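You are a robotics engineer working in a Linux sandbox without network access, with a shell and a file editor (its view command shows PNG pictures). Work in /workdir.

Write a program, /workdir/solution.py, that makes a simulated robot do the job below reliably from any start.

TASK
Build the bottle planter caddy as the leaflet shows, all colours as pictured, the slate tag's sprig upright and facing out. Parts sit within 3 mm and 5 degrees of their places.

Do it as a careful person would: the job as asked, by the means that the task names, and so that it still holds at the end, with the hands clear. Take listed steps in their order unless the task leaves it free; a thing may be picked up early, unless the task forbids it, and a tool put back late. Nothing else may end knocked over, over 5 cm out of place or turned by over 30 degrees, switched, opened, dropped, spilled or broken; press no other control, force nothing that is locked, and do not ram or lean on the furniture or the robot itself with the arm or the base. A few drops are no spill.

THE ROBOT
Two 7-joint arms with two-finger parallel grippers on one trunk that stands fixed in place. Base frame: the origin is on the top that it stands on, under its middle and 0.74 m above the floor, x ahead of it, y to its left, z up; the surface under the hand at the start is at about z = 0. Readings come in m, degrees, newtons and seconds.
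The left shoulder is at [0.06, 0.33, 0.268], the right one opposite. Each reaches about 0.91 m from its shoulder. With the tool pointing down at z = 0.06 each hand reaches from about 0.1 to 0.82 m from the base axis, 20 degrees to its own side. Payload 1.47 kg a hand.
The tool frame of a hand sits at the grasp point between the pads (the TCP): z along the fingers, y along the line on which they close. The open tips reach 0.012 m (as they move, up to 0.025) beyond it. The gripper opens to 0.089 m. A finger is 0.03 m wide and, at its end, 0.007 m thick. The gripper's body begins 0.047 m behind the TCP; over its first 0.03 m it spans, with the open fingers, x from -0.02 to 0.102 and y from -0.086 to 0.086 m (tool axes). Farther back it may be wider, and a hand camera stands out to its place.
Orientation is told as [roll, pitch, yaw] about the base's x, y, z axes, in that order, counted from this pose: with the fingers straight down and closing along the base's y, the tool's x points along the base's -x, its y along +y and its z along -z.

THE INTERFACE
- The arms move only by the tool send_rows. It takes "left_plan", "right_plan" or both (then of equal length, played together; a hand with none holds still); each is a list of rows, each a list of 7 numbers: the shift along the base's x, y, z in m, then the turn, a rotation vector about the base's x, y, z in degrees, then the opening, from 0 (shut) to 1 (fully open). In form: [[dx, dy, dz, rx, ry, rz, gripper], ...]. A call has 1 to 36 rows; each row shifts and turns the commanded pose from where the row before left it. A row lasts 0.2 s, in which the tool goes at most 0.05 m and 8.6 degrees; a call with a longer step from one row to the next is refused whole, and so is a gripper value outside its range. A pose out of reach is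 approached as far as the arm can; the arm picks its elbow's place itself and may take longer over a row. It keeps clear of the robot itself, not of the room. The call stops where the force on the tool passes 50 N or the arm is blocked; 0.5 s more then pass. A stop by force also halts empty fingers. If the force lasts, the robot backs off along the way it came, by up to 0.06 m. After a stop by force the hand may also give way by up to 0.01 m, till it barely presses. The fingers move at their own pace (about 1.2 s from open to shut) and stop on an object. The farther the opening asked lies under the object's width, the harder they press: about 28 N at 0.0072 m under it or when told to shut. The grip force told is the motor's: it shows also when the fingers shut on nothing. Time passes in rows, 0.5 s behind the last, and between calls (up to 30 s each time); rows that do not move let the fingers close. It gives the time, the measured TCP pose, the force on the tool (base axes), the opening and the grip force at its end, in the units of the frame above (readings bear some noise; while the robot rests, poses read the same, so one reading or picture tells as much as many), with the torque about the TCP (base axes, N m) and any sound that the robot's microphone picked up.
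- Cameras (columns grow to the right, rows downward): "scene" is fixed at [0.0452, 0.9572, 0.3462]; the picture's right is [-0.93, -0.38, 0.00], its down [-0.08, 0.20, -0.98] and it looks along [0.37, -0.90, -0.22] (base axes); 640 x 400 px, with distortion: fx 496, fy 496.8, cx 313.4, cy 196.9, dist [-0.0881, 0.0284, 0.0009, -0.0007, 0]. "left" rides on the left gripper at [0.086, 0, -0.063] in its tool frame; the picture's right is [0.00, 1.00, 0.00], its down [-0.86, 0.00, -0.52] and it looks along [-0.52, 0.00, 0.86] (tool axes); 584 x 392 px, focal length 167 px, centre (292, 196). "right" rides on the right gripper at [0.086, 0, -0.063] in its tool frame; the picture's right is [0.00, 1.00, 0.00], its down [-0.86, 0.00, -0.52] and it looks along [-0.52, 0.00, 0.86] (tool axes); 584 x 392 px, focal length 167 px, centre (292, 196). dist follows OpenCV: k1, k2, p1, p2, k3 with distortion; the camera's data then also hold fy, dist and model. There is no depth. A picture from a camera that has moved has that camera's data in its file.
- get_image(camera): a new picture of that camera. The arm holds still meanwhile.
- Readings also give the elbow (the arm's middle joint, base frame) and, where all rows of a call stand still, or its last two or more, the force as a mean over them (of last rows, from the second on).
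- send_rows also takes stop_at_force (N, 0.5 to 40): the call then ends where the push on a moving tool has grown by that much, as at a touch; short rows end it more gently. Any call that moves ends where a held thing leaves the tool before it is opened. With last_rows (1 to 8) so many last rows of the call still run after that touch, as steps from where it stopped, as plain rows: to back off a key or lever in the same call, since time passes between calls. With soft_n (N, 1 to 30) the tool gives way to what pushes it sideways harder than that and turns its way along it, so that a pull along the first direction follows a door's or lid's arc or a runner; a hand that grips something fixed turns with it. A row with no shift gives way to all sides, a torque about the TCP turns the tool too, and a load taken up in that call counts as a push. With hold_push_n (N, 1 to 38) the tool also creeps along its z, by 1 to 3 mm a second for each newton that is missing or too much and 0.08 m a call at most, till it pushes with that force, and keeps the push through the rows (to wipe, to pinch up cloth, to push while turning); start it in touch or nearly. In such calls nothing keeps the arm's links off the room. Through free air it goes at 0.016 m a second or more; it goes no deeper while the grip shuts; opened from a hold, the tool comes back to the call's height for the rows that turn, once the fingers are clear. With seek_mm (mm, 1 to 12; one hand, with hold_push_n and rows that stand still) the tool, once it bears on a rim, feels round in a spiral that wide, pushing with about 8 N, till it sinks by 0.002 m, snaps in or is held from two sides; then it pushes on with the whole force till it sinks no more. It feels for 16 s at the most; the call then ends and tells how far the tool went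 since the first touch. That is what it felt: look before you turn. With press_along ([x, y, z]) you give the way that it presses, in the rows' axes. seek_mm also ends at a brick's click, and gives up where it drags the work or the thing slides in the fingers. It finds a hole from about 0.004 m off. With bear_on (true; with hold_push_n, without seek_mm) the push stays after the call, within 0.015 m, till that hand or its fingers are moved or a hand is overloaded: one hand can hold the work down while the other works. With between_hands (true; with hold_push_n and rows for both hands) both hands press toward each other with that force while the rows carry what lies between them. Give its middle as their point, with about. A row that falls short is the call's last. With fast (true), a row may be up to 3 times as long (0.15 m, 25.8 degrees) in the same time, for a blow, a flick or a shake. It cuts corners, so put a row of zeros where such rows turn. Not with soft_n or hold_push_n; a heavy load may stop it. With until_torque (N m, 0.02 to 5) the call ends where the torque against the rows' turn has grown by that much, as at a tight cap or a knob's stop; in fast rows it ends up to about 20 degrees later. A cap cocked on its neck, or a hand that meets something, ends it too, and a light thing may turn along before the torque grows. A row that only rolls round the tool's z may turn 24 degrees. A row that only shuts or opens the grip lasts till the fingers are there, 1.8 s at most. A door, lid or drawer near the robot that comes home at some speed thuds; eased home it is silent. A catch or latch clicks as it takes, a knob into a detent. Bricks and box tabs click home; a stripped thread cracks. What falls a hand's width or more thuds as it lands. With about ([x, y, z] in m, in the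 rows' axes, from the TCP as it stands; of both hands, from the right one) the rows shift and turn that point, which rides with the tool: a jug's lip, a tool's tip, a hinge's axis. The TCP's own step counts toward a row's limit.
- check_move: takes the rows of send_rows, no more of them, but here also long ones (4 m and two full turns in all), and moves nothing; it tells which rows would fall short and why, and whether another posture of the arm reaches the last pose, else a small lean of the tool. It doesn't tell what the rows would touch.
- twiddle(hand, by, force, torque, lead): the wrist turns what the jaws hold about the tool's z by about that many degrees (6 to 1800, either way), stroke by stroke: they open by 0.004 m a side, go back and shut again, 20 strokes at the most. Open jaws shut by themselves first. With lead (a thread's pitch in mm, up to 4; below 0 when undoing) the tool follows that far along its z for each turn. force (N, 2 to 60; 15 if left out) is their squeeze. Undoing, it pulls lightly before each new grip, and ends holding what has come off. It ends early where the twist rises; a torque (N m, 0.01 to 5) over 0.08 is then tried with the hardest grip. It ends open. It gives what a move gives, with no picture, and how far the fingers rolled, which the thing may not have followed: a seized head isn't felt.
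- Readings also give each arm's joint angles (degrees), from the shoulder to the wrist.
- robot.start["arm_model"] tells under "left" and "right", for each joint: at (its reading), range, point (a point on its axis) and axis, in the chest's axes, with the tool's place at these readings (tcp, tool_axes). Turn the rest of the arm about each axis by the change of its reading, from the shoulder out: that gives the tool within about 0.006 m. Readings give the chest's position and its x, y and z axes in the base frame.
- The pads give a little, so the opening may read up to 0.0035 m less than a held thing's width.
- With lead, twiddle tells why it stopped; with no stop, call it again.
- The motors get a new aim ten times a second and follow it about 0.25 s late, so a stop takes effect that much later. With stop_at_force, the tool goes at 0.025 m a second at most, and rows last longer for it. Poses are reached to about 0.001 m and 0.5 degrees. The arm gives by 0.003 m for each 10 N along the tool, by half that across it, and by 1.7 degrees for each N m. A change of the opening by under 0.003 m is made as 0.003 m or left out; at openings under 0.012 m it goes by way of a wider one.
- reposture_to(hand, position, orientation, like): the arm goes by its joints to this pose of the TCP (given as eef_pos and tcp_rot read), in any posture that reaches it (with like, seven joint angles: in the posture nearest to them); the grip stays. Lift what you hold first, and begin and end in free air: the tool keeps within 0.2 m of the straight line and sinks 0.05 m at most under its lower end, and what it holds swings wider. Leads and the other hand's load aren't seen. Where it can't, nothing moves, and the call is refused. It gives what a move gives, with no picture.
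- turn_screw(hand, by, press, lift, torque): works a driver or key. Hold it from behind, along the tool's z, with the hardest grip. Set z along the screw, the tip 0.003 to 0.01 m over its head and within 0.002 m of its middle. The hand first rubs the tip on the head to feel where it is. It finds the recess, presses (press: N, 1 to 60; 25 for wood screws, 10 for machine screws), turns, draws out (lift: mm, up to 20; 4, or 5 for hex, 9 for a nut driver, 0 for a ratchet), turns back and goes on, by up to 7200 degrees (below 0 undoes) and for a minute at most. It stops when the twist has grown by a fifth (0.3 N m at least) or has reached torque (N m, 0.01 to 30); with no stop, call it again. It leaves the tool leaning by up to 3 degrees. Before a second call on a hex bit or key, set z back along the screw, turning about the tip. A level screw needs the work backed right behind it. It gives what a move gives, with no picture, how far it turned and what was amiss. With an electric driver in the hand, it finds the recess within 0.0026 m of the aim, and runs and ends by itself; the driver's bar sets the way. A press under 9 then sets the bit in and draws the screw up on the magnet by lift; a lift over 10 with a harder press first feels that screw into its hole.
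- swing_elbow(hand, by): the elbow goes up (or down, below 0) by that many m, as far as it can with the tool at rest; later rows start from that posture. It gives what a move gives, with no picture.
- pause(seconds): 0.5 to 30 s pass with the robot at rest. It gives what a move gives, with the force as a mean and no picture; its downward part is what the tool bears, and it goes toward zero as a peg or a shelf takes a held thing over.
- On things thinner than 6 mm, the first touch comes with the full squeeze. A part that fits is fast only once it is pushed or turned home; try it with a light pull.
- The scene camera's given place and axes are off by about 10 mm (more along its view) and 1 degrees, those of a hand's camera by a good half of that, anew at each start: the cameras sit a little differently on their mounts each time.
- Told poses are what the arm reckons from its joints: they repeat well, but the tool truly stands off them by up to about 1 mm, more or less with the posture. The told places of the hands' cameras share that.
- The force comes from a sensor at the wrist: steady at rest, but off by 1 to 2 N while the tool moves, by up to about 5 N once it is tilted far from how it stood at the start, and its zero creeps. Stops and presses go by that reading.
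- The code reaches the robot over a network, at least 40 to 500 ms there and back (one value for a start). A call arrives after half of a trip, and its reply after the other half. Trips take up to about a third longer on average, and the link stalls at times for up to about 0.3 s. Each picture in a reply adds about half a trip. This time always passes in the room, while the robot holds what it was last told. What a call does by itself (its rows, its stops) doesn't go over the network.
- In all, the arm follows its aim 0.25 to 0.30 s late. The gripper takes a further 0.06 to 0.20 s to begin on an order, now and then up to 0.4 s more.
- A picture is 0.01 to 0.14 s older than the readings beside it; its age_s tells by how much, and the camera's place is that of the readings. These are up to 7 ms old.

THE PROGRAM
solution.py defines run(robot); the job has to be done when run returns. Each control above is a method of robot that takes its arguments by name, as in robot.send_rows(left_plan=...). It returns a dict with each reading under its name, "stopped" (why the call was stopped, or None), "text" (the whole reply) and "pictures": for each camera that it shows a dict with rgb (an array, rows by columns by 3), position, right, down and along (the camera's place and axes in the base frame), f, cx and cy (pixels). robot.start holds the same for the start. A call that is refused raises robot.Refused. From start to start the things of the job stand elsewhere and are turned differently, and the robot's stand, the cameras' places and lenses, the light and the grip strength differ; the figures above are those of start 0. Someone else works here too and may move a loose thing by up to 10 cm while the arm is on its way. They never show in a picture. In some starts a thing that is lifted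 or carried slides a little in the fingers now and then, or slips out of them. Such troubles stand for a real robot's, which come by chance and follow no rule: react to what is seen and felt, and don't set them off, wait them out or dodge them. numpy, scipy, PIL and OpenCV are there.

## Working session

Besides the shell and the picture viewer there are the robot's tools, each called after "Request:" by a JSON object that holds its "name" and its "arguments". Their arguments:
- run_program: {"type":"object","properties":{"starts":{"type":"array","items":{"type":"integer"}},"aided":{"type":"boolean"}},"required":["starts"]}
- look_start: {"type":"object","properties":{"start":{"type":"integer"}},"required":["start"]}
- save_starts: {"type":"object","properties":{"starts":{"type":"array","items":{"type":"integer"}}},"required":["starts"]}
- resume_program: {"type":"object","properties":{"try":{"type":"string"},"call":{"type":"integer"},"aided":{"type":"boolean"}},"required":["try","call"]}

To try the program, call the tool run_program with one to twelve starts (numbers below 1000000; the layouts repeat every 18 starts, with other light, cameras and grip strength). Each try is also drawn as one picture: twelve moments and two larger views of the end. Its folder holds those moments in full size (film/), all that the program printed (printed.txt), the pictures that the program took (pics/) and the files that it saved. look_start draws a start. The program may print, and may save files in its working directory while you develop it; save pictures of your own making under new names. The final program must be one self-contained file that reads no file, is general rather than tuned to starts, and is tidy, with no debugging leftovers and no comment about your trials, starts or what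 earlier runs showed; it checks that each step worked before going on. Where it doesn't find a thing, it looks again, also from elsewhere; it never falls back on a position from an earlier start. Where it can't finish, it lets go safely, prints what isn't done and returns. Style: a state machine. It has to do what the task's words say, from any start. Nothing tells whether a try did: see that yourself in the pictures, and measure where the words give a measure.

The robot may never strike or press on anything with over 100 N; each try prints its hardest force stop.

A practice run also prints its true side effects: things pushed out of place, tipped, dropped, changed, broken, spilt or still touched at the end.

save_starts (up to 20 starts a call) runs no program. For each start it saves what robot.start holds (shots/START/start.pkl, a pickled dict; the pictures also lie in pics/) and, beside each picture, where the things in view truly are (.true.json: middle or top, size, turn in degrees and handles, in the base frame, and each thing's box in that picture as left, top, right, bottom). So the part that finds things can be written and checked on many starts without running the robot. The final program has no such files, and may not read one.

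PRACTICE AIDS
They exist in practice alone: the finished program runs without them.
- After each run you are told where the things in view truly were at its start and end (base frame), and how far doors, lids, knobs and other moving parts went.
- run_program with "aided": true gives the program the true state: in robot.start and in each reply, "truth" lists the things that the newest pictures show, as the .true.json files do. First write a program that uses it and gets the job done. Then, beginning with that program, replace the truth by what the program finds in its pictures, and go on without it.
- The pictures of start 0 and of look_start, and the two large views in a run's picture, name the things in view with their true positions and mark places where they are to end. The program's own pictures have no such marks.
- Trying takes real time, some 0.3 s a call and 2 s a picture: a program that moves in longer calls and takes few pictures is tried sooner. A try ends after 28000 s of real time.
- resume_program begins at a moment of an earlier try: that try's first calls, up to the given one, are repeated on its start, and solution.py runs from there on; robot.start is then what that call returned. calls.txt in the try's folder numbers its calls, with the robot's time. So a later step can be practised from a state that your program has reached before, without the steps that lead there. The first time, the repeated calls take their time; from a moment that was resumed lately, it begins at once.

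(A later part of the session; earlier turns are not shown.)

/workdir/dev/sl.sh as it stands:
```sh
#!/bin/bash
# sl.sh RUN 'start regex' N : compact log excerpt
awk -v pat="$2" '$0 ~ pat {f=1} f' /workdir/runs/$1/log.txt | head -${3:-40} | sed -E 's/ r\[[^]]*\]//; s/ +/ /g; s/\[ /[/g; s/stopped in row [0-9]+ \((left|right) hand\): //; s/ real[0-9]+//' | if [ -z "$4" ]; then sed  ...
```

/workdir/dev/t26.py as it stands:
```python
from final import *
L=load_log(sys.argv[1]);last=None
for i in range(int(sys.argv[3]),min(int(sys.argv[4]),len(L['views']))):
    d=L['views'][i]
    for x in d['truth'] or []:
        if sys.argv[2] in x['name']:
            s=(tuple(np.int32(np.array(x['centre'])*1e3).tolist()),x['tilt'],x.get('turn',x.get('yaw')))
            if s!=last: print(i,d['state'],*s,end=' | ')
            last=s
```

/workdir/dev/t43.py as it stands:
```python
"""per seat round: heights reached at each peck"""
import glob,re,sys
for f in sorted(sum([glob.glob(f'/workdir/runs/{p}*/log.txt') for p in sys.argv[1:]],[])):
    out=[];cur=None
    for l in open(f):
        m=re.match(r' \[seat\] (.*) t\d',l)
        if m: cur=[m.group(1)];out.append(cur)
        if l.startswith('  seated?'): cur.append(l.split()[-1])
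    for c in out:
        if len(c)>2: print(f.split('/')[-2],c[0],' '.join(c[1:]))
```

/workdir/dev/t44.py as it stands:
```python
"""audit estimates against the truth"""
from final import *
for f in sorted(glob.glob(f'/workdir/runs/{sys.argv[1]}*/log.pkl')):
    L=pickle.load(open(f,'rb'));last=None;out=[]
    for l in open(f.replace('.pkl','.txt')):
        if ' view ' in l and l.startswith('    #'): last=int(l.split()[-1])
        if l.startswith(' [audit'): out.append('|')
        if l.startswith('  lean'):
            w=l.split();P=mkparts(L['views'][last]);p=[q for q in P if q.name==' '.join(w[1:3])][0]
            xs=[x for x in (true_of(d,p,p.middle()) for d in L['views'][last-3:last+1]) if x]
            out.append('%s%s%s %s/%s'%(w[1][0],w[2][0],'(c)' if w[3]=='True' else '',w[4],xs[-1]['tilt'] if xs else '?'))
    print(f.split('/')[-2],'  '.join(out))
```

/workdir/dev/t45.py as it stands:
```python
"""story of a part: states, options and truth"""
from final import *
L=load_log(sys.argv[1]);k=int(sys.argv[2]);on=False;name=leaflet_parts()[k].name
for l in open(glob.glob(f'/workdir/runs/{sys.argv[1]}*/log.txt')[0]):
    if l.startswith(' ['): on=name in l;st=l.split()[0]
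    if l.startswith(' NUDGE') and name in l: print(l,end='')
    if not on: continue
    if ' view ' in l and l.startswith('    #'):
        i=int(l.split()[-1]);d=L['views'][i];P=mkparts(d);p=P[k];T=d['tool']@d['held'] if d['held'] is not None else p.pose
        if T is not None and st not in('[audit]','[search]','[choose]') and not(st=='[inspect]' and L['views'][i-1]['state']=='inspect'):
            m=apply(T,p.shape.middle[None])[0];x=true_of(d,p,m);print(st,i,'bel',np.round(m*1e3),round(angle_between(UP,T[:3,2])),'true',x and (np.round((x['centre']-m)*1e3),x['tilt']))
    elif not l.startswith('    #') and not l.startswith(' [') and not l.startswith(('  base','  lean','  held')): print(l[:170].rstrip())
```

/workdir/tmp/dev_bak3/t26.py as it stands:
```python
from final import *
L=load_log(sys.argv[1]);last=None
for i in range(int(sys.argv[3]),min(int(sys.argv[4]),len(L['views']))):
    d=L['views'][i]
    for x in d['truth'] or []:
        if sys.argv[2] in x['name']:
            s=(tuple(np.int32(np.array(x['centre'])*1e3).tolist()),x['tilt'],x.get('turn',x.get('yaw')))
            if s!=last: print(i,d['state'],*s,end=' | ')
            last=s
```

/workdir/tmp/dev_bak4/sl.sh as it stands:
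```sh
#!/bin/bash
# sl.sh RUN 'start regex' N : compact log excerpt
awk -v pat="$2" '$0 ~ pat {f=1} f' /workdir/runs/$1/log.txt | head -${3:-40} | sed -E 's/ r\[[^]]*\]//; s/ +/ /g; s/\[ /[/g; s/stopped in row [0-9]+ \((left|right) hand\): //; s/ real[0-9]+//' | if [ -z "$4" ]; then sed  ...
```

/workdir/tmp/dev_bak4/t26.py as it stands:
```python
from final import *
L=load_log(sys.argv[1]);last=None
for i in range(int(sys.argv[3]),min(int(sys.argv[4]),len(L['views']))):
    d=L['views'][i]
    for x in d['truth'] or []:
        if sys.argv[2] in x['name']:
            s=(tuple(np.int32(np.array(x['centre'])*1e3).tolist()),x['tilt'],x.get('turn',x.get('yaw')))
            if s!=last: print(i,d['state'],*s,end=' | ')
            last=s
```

```bash
cd /workdir/dev && python3 final.py 029; python3 t45.py 029_start21 4; python3 t44.py 029; python3 t43.py 029; grep -E 'press|seated\?|\[seat' ../runs/029_start21/log.txt | sed -E 's/ r\[[^]]*\]//; s/ +/ /g; s/ j\[.*//; s/d\[0. 0. 0.\]//' | cut -c1-110 | head -60
```

```text
029_start21 c1.0/0 c1.2/0 c0.8/0 n0.5/1 n1.2/0 n1.8/1 s2.4/6 s2.6/5 s0.9/1 t1.1/0 e0.4/0 e0.7/0 h0.6/0
  relocate green neck 0.39 [(0.31, [530, 478, 40], 180, False), (0.25, [530, 478, 40], 180, True)]
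[inspect] 6 bel [531. 478.  40.] 180 true (array([ 0., -0., -0.]), 180)
  relocate green neck 0.39 [(0.5, [530, 478, 38], 180, False), (0.4, [530, 478, 38], 180, True)]
  option left 8.0 open 0.038 [[487.0, 18.0, 77.0, 312.0, -34.0, -30.0], [327.0, 32.0, 37.0, 152.0, -31.0, -34.0]]
[approach] 11 bel [531. 479.  39.] 180 true (array([ 0., -1.,  1.]), 180)
  seen green neck 0.53 0.39 [ 1.  -0.4 -0. ]
[grip] 12 bel [532. 478.  39.] 180 true (array([-1.,  1.,  1.]), 180)
[carry] 13 bel [376. 502. 126.] 90 true (array([0., 0., 0.]), 90)
[seat] 14 bel [376. 503.  86.] 90 true (array([-1., -1., -0.]), 90)
[seat] 15 bel [376. 502.  27.] 90 true (array([-0., -0.,  0.]), 90)
  seated? 1.1 -0.1
[inspect] 16 bel [375. 502.  27.] 90 true (array([-6., -4., -6.]), 75)
  relocate green neck 0.39 [(0.42, [368, 498, 20], 74, False), (0.34, [368, 498, 20], 74, True)]
  option left 5.9 open 0.07 [[383.0, 26.0, 35.0, 331.0, 26.0, 47.0], [312.0, -45.0, 110.0, 307.0, -16.0, -12.0]]
[approach] 22 bel [368. 498.  20.] 74 true (array([ 1., -0.,  1.]), 75)
  seen green neck 0.33 0.39 [ 0.2 -1.6 -0. ]
[grip] 23 bel [368. 497.  20.] 74 true (array([-0.,  0.,  1.]), 75)
[carry] 24 bel [280. 105. 141.] 0 true (array([ 0.,  1., -7.]), 2)
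[seat] 25 bel [280. 105. 129.] 0 true (array([ 0.,  1., -6.]), 2)
[seat] 26 bel [279. 103.  78.] 1 true (array([ 0.,  1., -6.]), 2)
  seated? 7.4 7.1
[verify] 27 bel [280. 105.  71.] 0 true (array([ 0., -1., -0.]), 1)
  check green neck 1 1.1 0.71 0.18
029_start21 |  gn 1.5/1  an 1.1/1  bn 0.4/0  |  gs 3.9/4  ps 4.8/3  ys 1.0/1
029_start21 slate tag 16.6 -0.7
029_start21 left end board 19.4 -1.0
029_start21 handle 6.7 0.3
 [seat] green neck t733 real437
 seated? 1.1 -0.1
 [seat] green neck t824 real523
 #110 t843 l n12  g42 press -> p[280. 107.3 117.8] w52.8 F[-0.6 -1.6 5.5]
 #111 t846 l n12  g42 press -> p[280. 107. 117.7] w52.8 F[-0.3 1.2 6.2]
 seated? 7.4 7.1
 [seat] amber neck t880 real580
 #145 t905 l n12  g42 press -> p[281.9 31. 109.5] w53.2 F[0.4 0.2 5.8]
 seated? 1.7 -0.5
 [seat] blue neck t938 real641
 #178 t964 l n12  g42 press -> p[284.1 -38.1 109. ] w53.6 F[ 0.9 -0.3 4.9]
 #179 t968 l n12  g42 press -> p[284.2 -38.3 108.9] w53.6 F[-0.6 1.7 8.3]
 seated? 1.5 -0.1
 [seat] green succulent t1029 real727
 #228 t1045 l n12  g38 press -> p[279.7 104.4 142.3] w50.4 F[-1.1 0.7 6.8]
 seated? 2.8 2.5
 [seat] purple succulent t1081 real766
 #263 t1102 l n12  g38 press -> p[282.3 35.4 141.5] w50.8 F[-0.1 0.3 6.8]
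 seated? 0.9 0.4
 [seat] yellow succulent t1167 real817
 #307 t1189 r n12  g38 press -> p[286.1 -37.7 141. ] w50.0 F[-1.1 1.6 6.4]
 #308 t1193 r n12  g38 press -> p[285.9 -37.6 141. ] w50.0 F[0.2 0.2 6.1]
 seated? 3.2 0.9
 [seat] slate tag t1294 real898
 #376 t1310 r n12  g48 press -> p[227.1 33.7 86.6] w60.0 F[-0.5 -2.1 7.5]
 #377 t1313 r n12  g48 press -> p[227.1 33.7 86.6] w60.0 F[-0.4 0.8 5. ]
 seated? 17.3 16.6
 #386 t1328 r n12  g48 press -> p[228.7 33.5 67.6] w60.0 F[ 0.2 -0.5 6.5]
 #387 t1331 r n12  g48 press -> p[228.7 33.5 67.6] w60.0 F[ 0. -0.4 6.5]
 seated? 2.1 -0.7
 [seat] left end board t1371 real959
 #420 t1389 r n12  g32 press -> p[271.5 159.6 212.2] w44.0 F[-0.1 -1. 6.3]
 #421 t1393 r n12  g32 press -> p[271.6 159.6 212.1] w44.0 F[-0.2 -0.8 6.2]
 seated? 19.6 19.4
 #430 t1410 r n12  g32 press -> p[272.4 158.2 191.8] w44.0 F[-0.2 -0.8 6.2]
 #431 t1414 r n12  g32 press -> p[272.5 158.3 191.8] w44.0 F[-0.7 -1. 7.7]
 seated? 1.8 -1.0
 [seat] right end board t1449 real1031
 #460 t1464 r n12  g0 press -> p[279.7 -86.6 189.9] w12.0 F[-0.2 -1.2 6.3]
 #461 t1468 r n12  g0 press -> p[279.7 -86.6 189.9] w12.0 F[-0.4 -1.2 6.3]
 seated? 2.0 -0.6
 [seat] handle t1521 real1092
 #501 t1534 r n12  g20 press -> p[275.4 -1. 240.3] w32.0 F[-0.1 -1.2 5. ]
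 #502 t1537 r n12  g20 press -> p[274.7 -0.6 239.5] w32.0 F[ 0.5 -1.4 6.1]
 #503 t1540 r n12  g20 press -> p[274.7 -1. 239.5] w32.0 F[ 0.6 -1.5 5.4]
 seated? 17.9 6.7
 #510 t1553 r n12  g20 press -> p[275.1 1.4 244.5] w32.0 F[-0.7 -0.3 7.4]
 #511 t1557 r n12  g20 press -> p[275. 1.1 231.6] w32.0 F[ 0.8 -0.6 6.5]
 #512 t1560 r n12  g20 press -> p[275.2 0.7 231.5] w32.0 F[ 0.5 -0.7 5.2]
 seated? 2.6 0.3
```

```bash
cd /workdir/dev && python3 t45.py 029_start21 7; python3 t45.py 029_start21 8; for n in 'green succulent' 'purple succulent' 'green bottle neck' 'amber bottle neck'; do python3 t26.py 029_start21 "$n" 44 400 | cut -c1-900; done; W=190 ./sl.sh 029_start21 '\\[seat\\] green succ' 22 j
```

```text
  option left 1.7 open 0.066 [[574.0, -54.0, 62.0, 74.0, 0.0, 0.0], [314.0, -46.0, 140.0, 78.0, 0.0, -0.0]]
[approach] 46 bel [ 396. -136.   32.] 0 true (array([-2., -1., -1.]), 0)
  seen green succulent 0.39 0.35 [-2.1 -0.2 -0.1]
[grip] 47 bel [ 394. -136.   31.] 0 true (array([ 0., -1., -0.]), 0)
[carry] 48 bel [280. 105. 156.] 0 true (array([ 0.,  0., -1.]), 1)
[seat] 49 bel [280. 104. 147.] 0 true (array([ 1., -0., -0.]), 1)
[seat] 50 bel [279. 105. 112.] 1 true (array([-0., -0., -1.]), 1)
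  seated? 2.8 2.5
[verify] 51 bel [280. 105. 110.] 0 true (array([-1.,  0.,  1.]), 4)
  check green succulent 1 1.2 0.49 0.56
  option left 1.8 open 0.066 [[391.0, -78.0, 61.0, 98.0, -1.0, -0.0], [369.0, -53.0, 140.0, 115.0, 0.0, -0.0]]
[approach] 52 bel [144. -52.  31.] 1 true (array([-1., -1.,  0.]), 0)
  seen purple succulent 0.39 0.38 [-0.6 -0.2  0. ]
[grip] 53 bel [143. -52.  31.] 1 true (array([-0., -1.,  0.]), 0)
[carry] 54 bel [283.  34. 156.] 0 true (array([-1., -0.,  1.]), 1)
[seat] 55 bel [281.  34. 147.] 0 true (array([ 1., -0.,  1.]), 0)
[seat] 56 bel [282.  36. 110.] 0 true (array([ 0., -1.,  1.]), 0)
  seated? 0.9 0.4
[verify] 57 bel [282.  35. 110.] 0 true (array([0., 1., 1.]), 3)
  check purple succulent 1 1.6 0.56 0.53
44 audit (394, -137, 31) 0 153.0 | 48 carry (280, 105, 155) 1 165.0 | 49 seat (281, 104, 147) 1 165.0 | 50 seat (279, 105, 111) 1 165.0 | 51 verify (279, 105, 111) 4 164.0 | 76 seat (279, 106, 111) 4 164.0 | 84 seat (279, 106, 111) 5 164.0 | 99 seat (279, 106, 111) 6 164.0 | 
44 audit (143, -53, 31) 0 61.0 | 54 carry (282, 34, 157) 1 103.0 | 55 seat (282, 34, 148) 0 103.0 | 56 seat (282, 35, 111) 0 103.0 | 57 verify (282, 36, 111) 3 104.0 | 74 seat (282, 36, 111) 4 104.0 | 82 seat (282, 36, 111) 4 103.0 | 85 verify (281, 36, 111) 4 103.0 | 99 seat (281, 36, 111) 5 103.0 | 
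44 audit (280, 104, 71) 1 15.0 | 50 seat (280, 105, 71) 2 15.0 | 51 verify (280, 104, 71) 1 15.0 | 84 seat (280, 104, 71) 1 16.0 | 
44 audit (282, 35, 71) 1 51.0 | 56 seat (282, 35, 71) 0 50.0 | 57 verify (282, 35, 71) 1 50.0 | 99 seat (282, 35, 71) 0 50.0 | 
 [seat] green succulent t1029
 #224 t1031 l n3 d[0.3 -0.6 -8.8] g38 F4 -> p[280.2 104.5 177.9] w50.4 F[0.1 0.3 -0.3] j[58 -28 -12 151 -7 55 -96] 
 #225 view 49
 base 0.85 [0.1 0.2 -0.1 -0. 0. -0. ]
 #226 t1033 l n1 d[-0.1 0.1 0. ] g38 F5 -> p[280.2 104.4 178. ] w50.4 F[-0.2 0.3 -0.4] j[58 -28 -12 151 -7 56 -96] 
 #227 t1042 l n36 d[-0.2 0.3 -35.8] g38 F3 -> p[279.9 104. 142.6] w50.4 F[-0.5 0.7 0. ] j[58 -24 -12 155 -7 48 -96] touch; the commanded pose now lies on the row's line, as fa
 #228 t1045 l n12 d[0. 0. 0.] g38 press -> p[279.7 104.4 142.3] w50.4 F[-1.1 0.7 6.8] j[58 -24 -12 155 -7 48 -96] 
 #229 t1047 l n1 d[0. 0. 2.8] g38 -> p[279. 105.4 142.7] w50.4 F[0.7 -1.2 2.5] j[58 -25 -12 155 -7 48 -96] 
 #230 view 50
 seated? 2.8 2.5
 [release] green succulent t1047
 #231 t1049 l n1 d[0. 0. 0.] g59 -> p[278.3 106.5 141.5] w59.2 F[0. 0.3 -0.3] j[58 -24 -12 155 -7 48 -96] 
 #232 t1051 l n5 d[0. 0. 49.6] g59 -> p[277.9 105.9 190.9] w59.2 F[0. 0.3 -0.4] j[58 -29 -11 150 -7 58 -96] 
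 [verify] green succulent t1051
 #233 view 51
 check green succulent 1 1.2 0.49 0.56
 [choose] green succulent t1051
 [plan] purple succulent t1051
 #234 check every row is in reac
 #235 check every row is in reac
 option left 1.8 open 0.066 [[391.0, -78.0, 61.0, 98.0, -1.0, -0.0], [369.0, -53.0, 140.0, 115.0, 0.0, -0.0]]
 [approach] purple succulent t1051
```

```bash
cd /workdir/dev; wc -l p*.py; cat p5_arm.py
```

```text
   209 p1_geometry.py
   166 p2_kit.py
   600 p3_vision.py
    58 p4_scene.py
   203 p5_arm.py
   158 p6_plan.py
   527 p7_job.py
     9 pecks.py
  1930 total
# -------------------------------------------------------------------------------- the arm

class Trouble(Exception):
    """A step did not go as planned."""


def resample(poses, length, degrees):
    """Evenly spaced poses along a path, without its first pose."""
    poses = np.array(poses)
    rotations = Rotation.from_matrix(poses[:, :3, :3])
    efforts = np.maximum(np.linalg.norm(np.diff(poses[:, :3, 3], axis=0), axis=1) / length,
                         np.degrees((rotations[1:] * rotations[:-1].inv()).magnitude()) / degrees)
    marks = np.r_[0, np.cumsum(efforts + 1e-9)]
    wanted = np.linspace(0, marks[-1], int(np.ceil(marks[-1])) + 1)[1:]
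    return stack(Slerp(marks, rotations)(wanted), np.array([np.interp(wanted, marks, axis) for axis in poses[:, :3, 3].T]).T)


class Arm:
    """One arm.  Its stations are polar: radius and azimuth about its foot, height, the tool's
    spin against the azimuth (0 to 360 spans the wrist's range) and two angles of lean."""

    SHORTEST, LONGEST = 0.097, 0.635
    UPPER_ARM, FOREARM, CRANK = 0.298, 0.351, 12.75

    def __init__(self, robot, name):
        self.robot, self.name, self.side = robot, name, 1 if name == 'left' else -1
        self.shoulder = np.add(robot.start['arm_model'][name]['point'][0], robot.start['chest position'])
        self.camera = Camera()
        self.opening = FULL_OPENING
        self.refused = []
        self.read(robot.start)

    def read(self, reply):
        self.pose = shift(*reply[f'{self.name}_eef_pos']) @ turn('xyz', reply[f'{self.name}_tcp_rot']) @ TOOL_DOWN
        self.width = reply[f'{self.name}_grip_width']
        self.force = np.array(reply[f'{self.name}_ft_force'])
        self.joints = np.array(reply[f'{self.name}_joint angles'])

    # Geometry

    def stations(self, poses, spin_near=180):
        offset = poses[:, :2, 3] - self.shoulder[:2]
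        azimuth = np.degrees(np.arctan2(offset[:, 1], offset[:, 0]))
        local = Rotation.from_rotvec(np.outer(-azimuth, UP), degrees=True).as_matrix() @ (poses @ TOOL_DOWN)[:, :3, :3]
        lean = unit(np.cross(UP, local[:, :, 2])) * angle_between(UP, local[:, :, 2])[:, None]
        spun = Rotation.from_rotvec(-lean, degrees=True).as_matrix() @ local
        spin = (np.degrees(np.arctan2(spun[:, 1, 0], spun[:, 0, 0])) - spin_near + 180) % 360 + spin_near - 180
        return np.c_[np.linalg.norm(offset, axis=1), azimuth, poses[:, 2, 3], spin, lean[:, :2]]

    def poses(self, stations):
        radius, azimuth, height, spin, *lean = np.array(stations, float).T
        swing, tilt, roll = (Rotation.from_rotvec(vectors, degrees=True) for vectors in
                             (np.outer(azimuth, UP), np.c_[lean[0], lean[1], 0 * spin], np.outer(spin, UP)))
        return stack(swing * tilt * roll, swing.apply(np.c_[radius, 0 * radius, height]) + (*self.shoulder[:2], 0)) @ TOOL_DOWN

    @property
    def station(self):
        return self.stations(self.pose[None], 180 + self.side * self.joints[6])[0]

    def wrists(self, poses):
        """Where the wrist's middle lies for these tool poses, with the elbow upright."""
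        along = poses[:, :3, 2]
        flange = poses[:, :3, 3] - 0.247 * along
        inward = unit((self.shoulder - poses[:, :3, 3]) * (1, 1, 0))
        return flange + 0.076 * unit(inward - along * np.sum(inward * along, 1, keepdims=True))

    def bends(self, poses):
        """How far the tool points down from the axis of the forearm.  Near zero the wrist flips over."""
        offset = self.wrists(poses) - self.shoulder
        stretch, along = np.linalg.norm(offset, axis=1), poses[:, :3, 2]
        cosine = (stretch ** 2 + self.FOREARM ** 2 - self.UPPER_ARM ** 2) / (2 * stretch * self.FOREARM)
        forearm = np.arccos(np.minimum(cosine, 1)) - np.arcsin(offset[:, 2] / stretch)
        return np.degrees(np.arctan2(-along[:, 2], np.sum(along * unit(offset * (1, 1, 0)), 1)) - forearm) - self.CRANK

    def within_reach(self, poses):
        """The poses, drawn in toward the shoulder where the arm is too short for them."""
        offset = self.wrists(poses) - self.shoulder
        excess = np.hypot(offset[:, 0], offset[:, 1]) - np.sqrt(np.maximum(self.LONGEST ** 2 - offset[:, 2] ** 2, 0))
        drawn = poses.copy()
        drawn[:, :3, 3] -= np.maximum(excess, 0)[:, None] * unit(offset * (1, 1, 0))
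        return drawn

    def dislike(self, poses):
        """A cost, up to 10 for each failure, for poses like those at which the arm has failed."""
        costs = np.zeros(len(poses))
        for refused in self.refused:
            apart = (np.sum((poses[:, :2, 3] - refused[:2, 3]) ** 2, axis=1) / 0.08 ** 2
                     + np.sum((poses[:, :3, :3] - refused[:3, :3]) ** 2, axis=(1, 2)) / 0.3)
            costs += 2 * np.exp(-apart) + 8 * np.exp(-25 * apart)
        return costs

    def sweep(self, start, end):
        """Closely spaced poses between two stations."""
        span = np.abs(np.subtract(end, start))
        count = int(max(span / (0.015, 2.5, 0.015, 6, 4, 4))) + 2
        return self.within_reach(self.poses(np.linspace(start, end, count)))

    # Motion

    def rows(self, poses):
        steps = [difference(before, after) for before, after in zip([self.pose, *poses], poses)]
        return [[*map(float, np.r_[step[:3], np.degrees(step[3:])]), float(self.opening / FULL_OPENING)] for step in steps]

    def shortfall(self, legs):
        """Asks the robot whether it could follow these legs from where it is.  Returns the pose at which not, if any."""
        poses = np.concatenate([resample(leg, 0.15, 35) for leg in legs])[:36]
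        rows = np.array(self.rows(poses))
        allowed = (np.cumsum(np.linalg.norm(rows[:, :3], axis=1)) < 3.9) & (np.cumsum(np.linalg.norm(rows[:, 3:6], axis=1)) < 700)
        text = self.robot.check_move(**{f'{self.name}_plan': rows[allowed].tolist()})['text']
        short = re.search(r'short: rows? (\d+)', text)
        return short and poses[int(short.group(1)) - 1]

    def can_follow(self, legs):
        """Whether the robot could follow these legs.  Remembers where not."""
        short = self.shortfall(legs)
        self.refused += [] if short is None else [short]
        return short is None

    def send(self, path, step, **options):
        """Follows a path from the present pose.  Returns why the robot stopped, if it did."""
        rows = self.rows(resample([self.pose, *path], step, 7))
        for first in range(0, len(rows), 36):
            reply = self.robot.send_rows(**{f'{self.name}_plan': rows[first:first + 36]}, **options)
            self.read(reply)
            if reply['stopped']:
                return reply['stopped']
        return None

    def move(self, path, step=40 * MM, retreat=False):
        """Follows a path to its end.  With retreat, an arm that gets stuck goes back the way it came."""
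        stopped = self.send(path, step)
        if stopped and 'left the tool' in stopped:
            raise Trouble('it has left the fingers')
        miss = difference(self.pose, path[-1])
        if stopped or np.linalg.norm(miss[:3]) > 6 * MM or np.linalg.norm(miss[3:]) > np.radians(3):
            self.refused.append(path[-1])
            if retreat and not stopped:
                self.send(path[np.linalg.norm(path - self.pose, axis=(1, 2)).argmin()::-1], step)
            raise Trouble(f'the {self.name} hand did not arrive ({stopped or "out of reach"})')

    def follow(self, legs, step=40 * MM):
        for leg in legs:
            self.move(leg, step, retreat=True)
            self.straighten()

    def swing_to(self, station):
        self.follow([self.sweep(self.station, station)])

    def reposture(self, tool, like):
        """Goes by the joints to a pose, in the posture nearest to the given one.  Tells whether the robot agreed."""
        orientation = Rotation.from_matrix((tool @ TOOL_DOWN)[:3, :3]).as_euler('xyz', degrees=True)
        try:
            self.read(self.robot.reposture_to(hand=self.name, position=tool[:3, 3].tolist(),
                                              orientation=orientation.tolist(), like=[*map(float, like)]))
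        except self.robot.Refused:
            return False
        return True

    def straighten(self):
        """Brings the elbow back into the arm's upright plane, in steps so small that the tool hardly stirs."""
        for _ in range(8):
            x, y, _ = self.wrists(self.pose[None])[0] - self.shoulder
            like, before = self.joints.copy(), self.joints[2]
            like[[0, 2]] += np.clip(np.array([-self.side * np.degrees(np.arctan2(y, x)), 0]) - like[[0, 2]], -25, 25)
            if abs(before) < 18 or not self.reposture(self.pose, like) or abs(self.joints[2] - before) < 1:
                break

    def untangle(self):
        """If the arm has got into an odd posture, takes it high over the bench and into a plain one."""
        if abs(self.joints[2]) > 45 or abs(self.joints[4]) > 130 or self.joints[5] < 0:
            self.send([lifted(self.pose, max(0.35 - self.pose[2, 3], MM))], 20 * MM)
            azimuth = self.side * np.clip(self.side * self.station[1], -45, 90)
            self.reposture(self.poses([(0.33, azimuth, 0.42, 180, 0, 0)])[0], (-self.side * azimuth, -20, 0, 100, 0, 100, 0))

    def settle(self, goal, point=np.eye(4), tolerance=0.35 * MM):
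        """Corrects the pose, short of any touch, until a point that rides with the tool is where the goal puts it."""
        for _ in range(4):
            miss = difference(self.pose @ point, goal @ point)
            if np.linalg.norm(miss[:2]) < tolerance and abs(miss[2]) < 1.5 * MM and np.linalg.norm(miss[3:]) < np.radians(0.4):
                break
            overshoot = 0.35 * miss[:3] * (np.linalg.norm(miss[:2]) < 1.2 * MM)
            if self.send([shift(*-overshoot) @ goal], 4 * MM, stop_at_force=5):
                break

    def press(self, force=7):
        """Pushes straight down and gives way to the sides till the tool has come to rest.  Then eases off."""
        for _ in range(5):
            before = self.pose
            self.read(self.robot.send_rows(**{f'{self.name}_plan': self.rows([self.pose] * 12)},
                                           hold_push_n=force, press_along=[0, 0, -1], soft_n=1))
            if np.linalg.norm((self.pose - before)[:3, 3]) < MM:
                break
        self.send([lifted(self.pose, 0.4 * MM * force)], 4 * MM)

    def open_to(self, opening):
        self.opening = float(np.clip(opening, 0, FULL_OPENING))
        self.send([self.pose], MM)

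    def look(self):
        picture = self.robot.get_image(camera=self.name)['pictures'][self.name]
        return View(self.camera, picture, self.pose, self.width)
```

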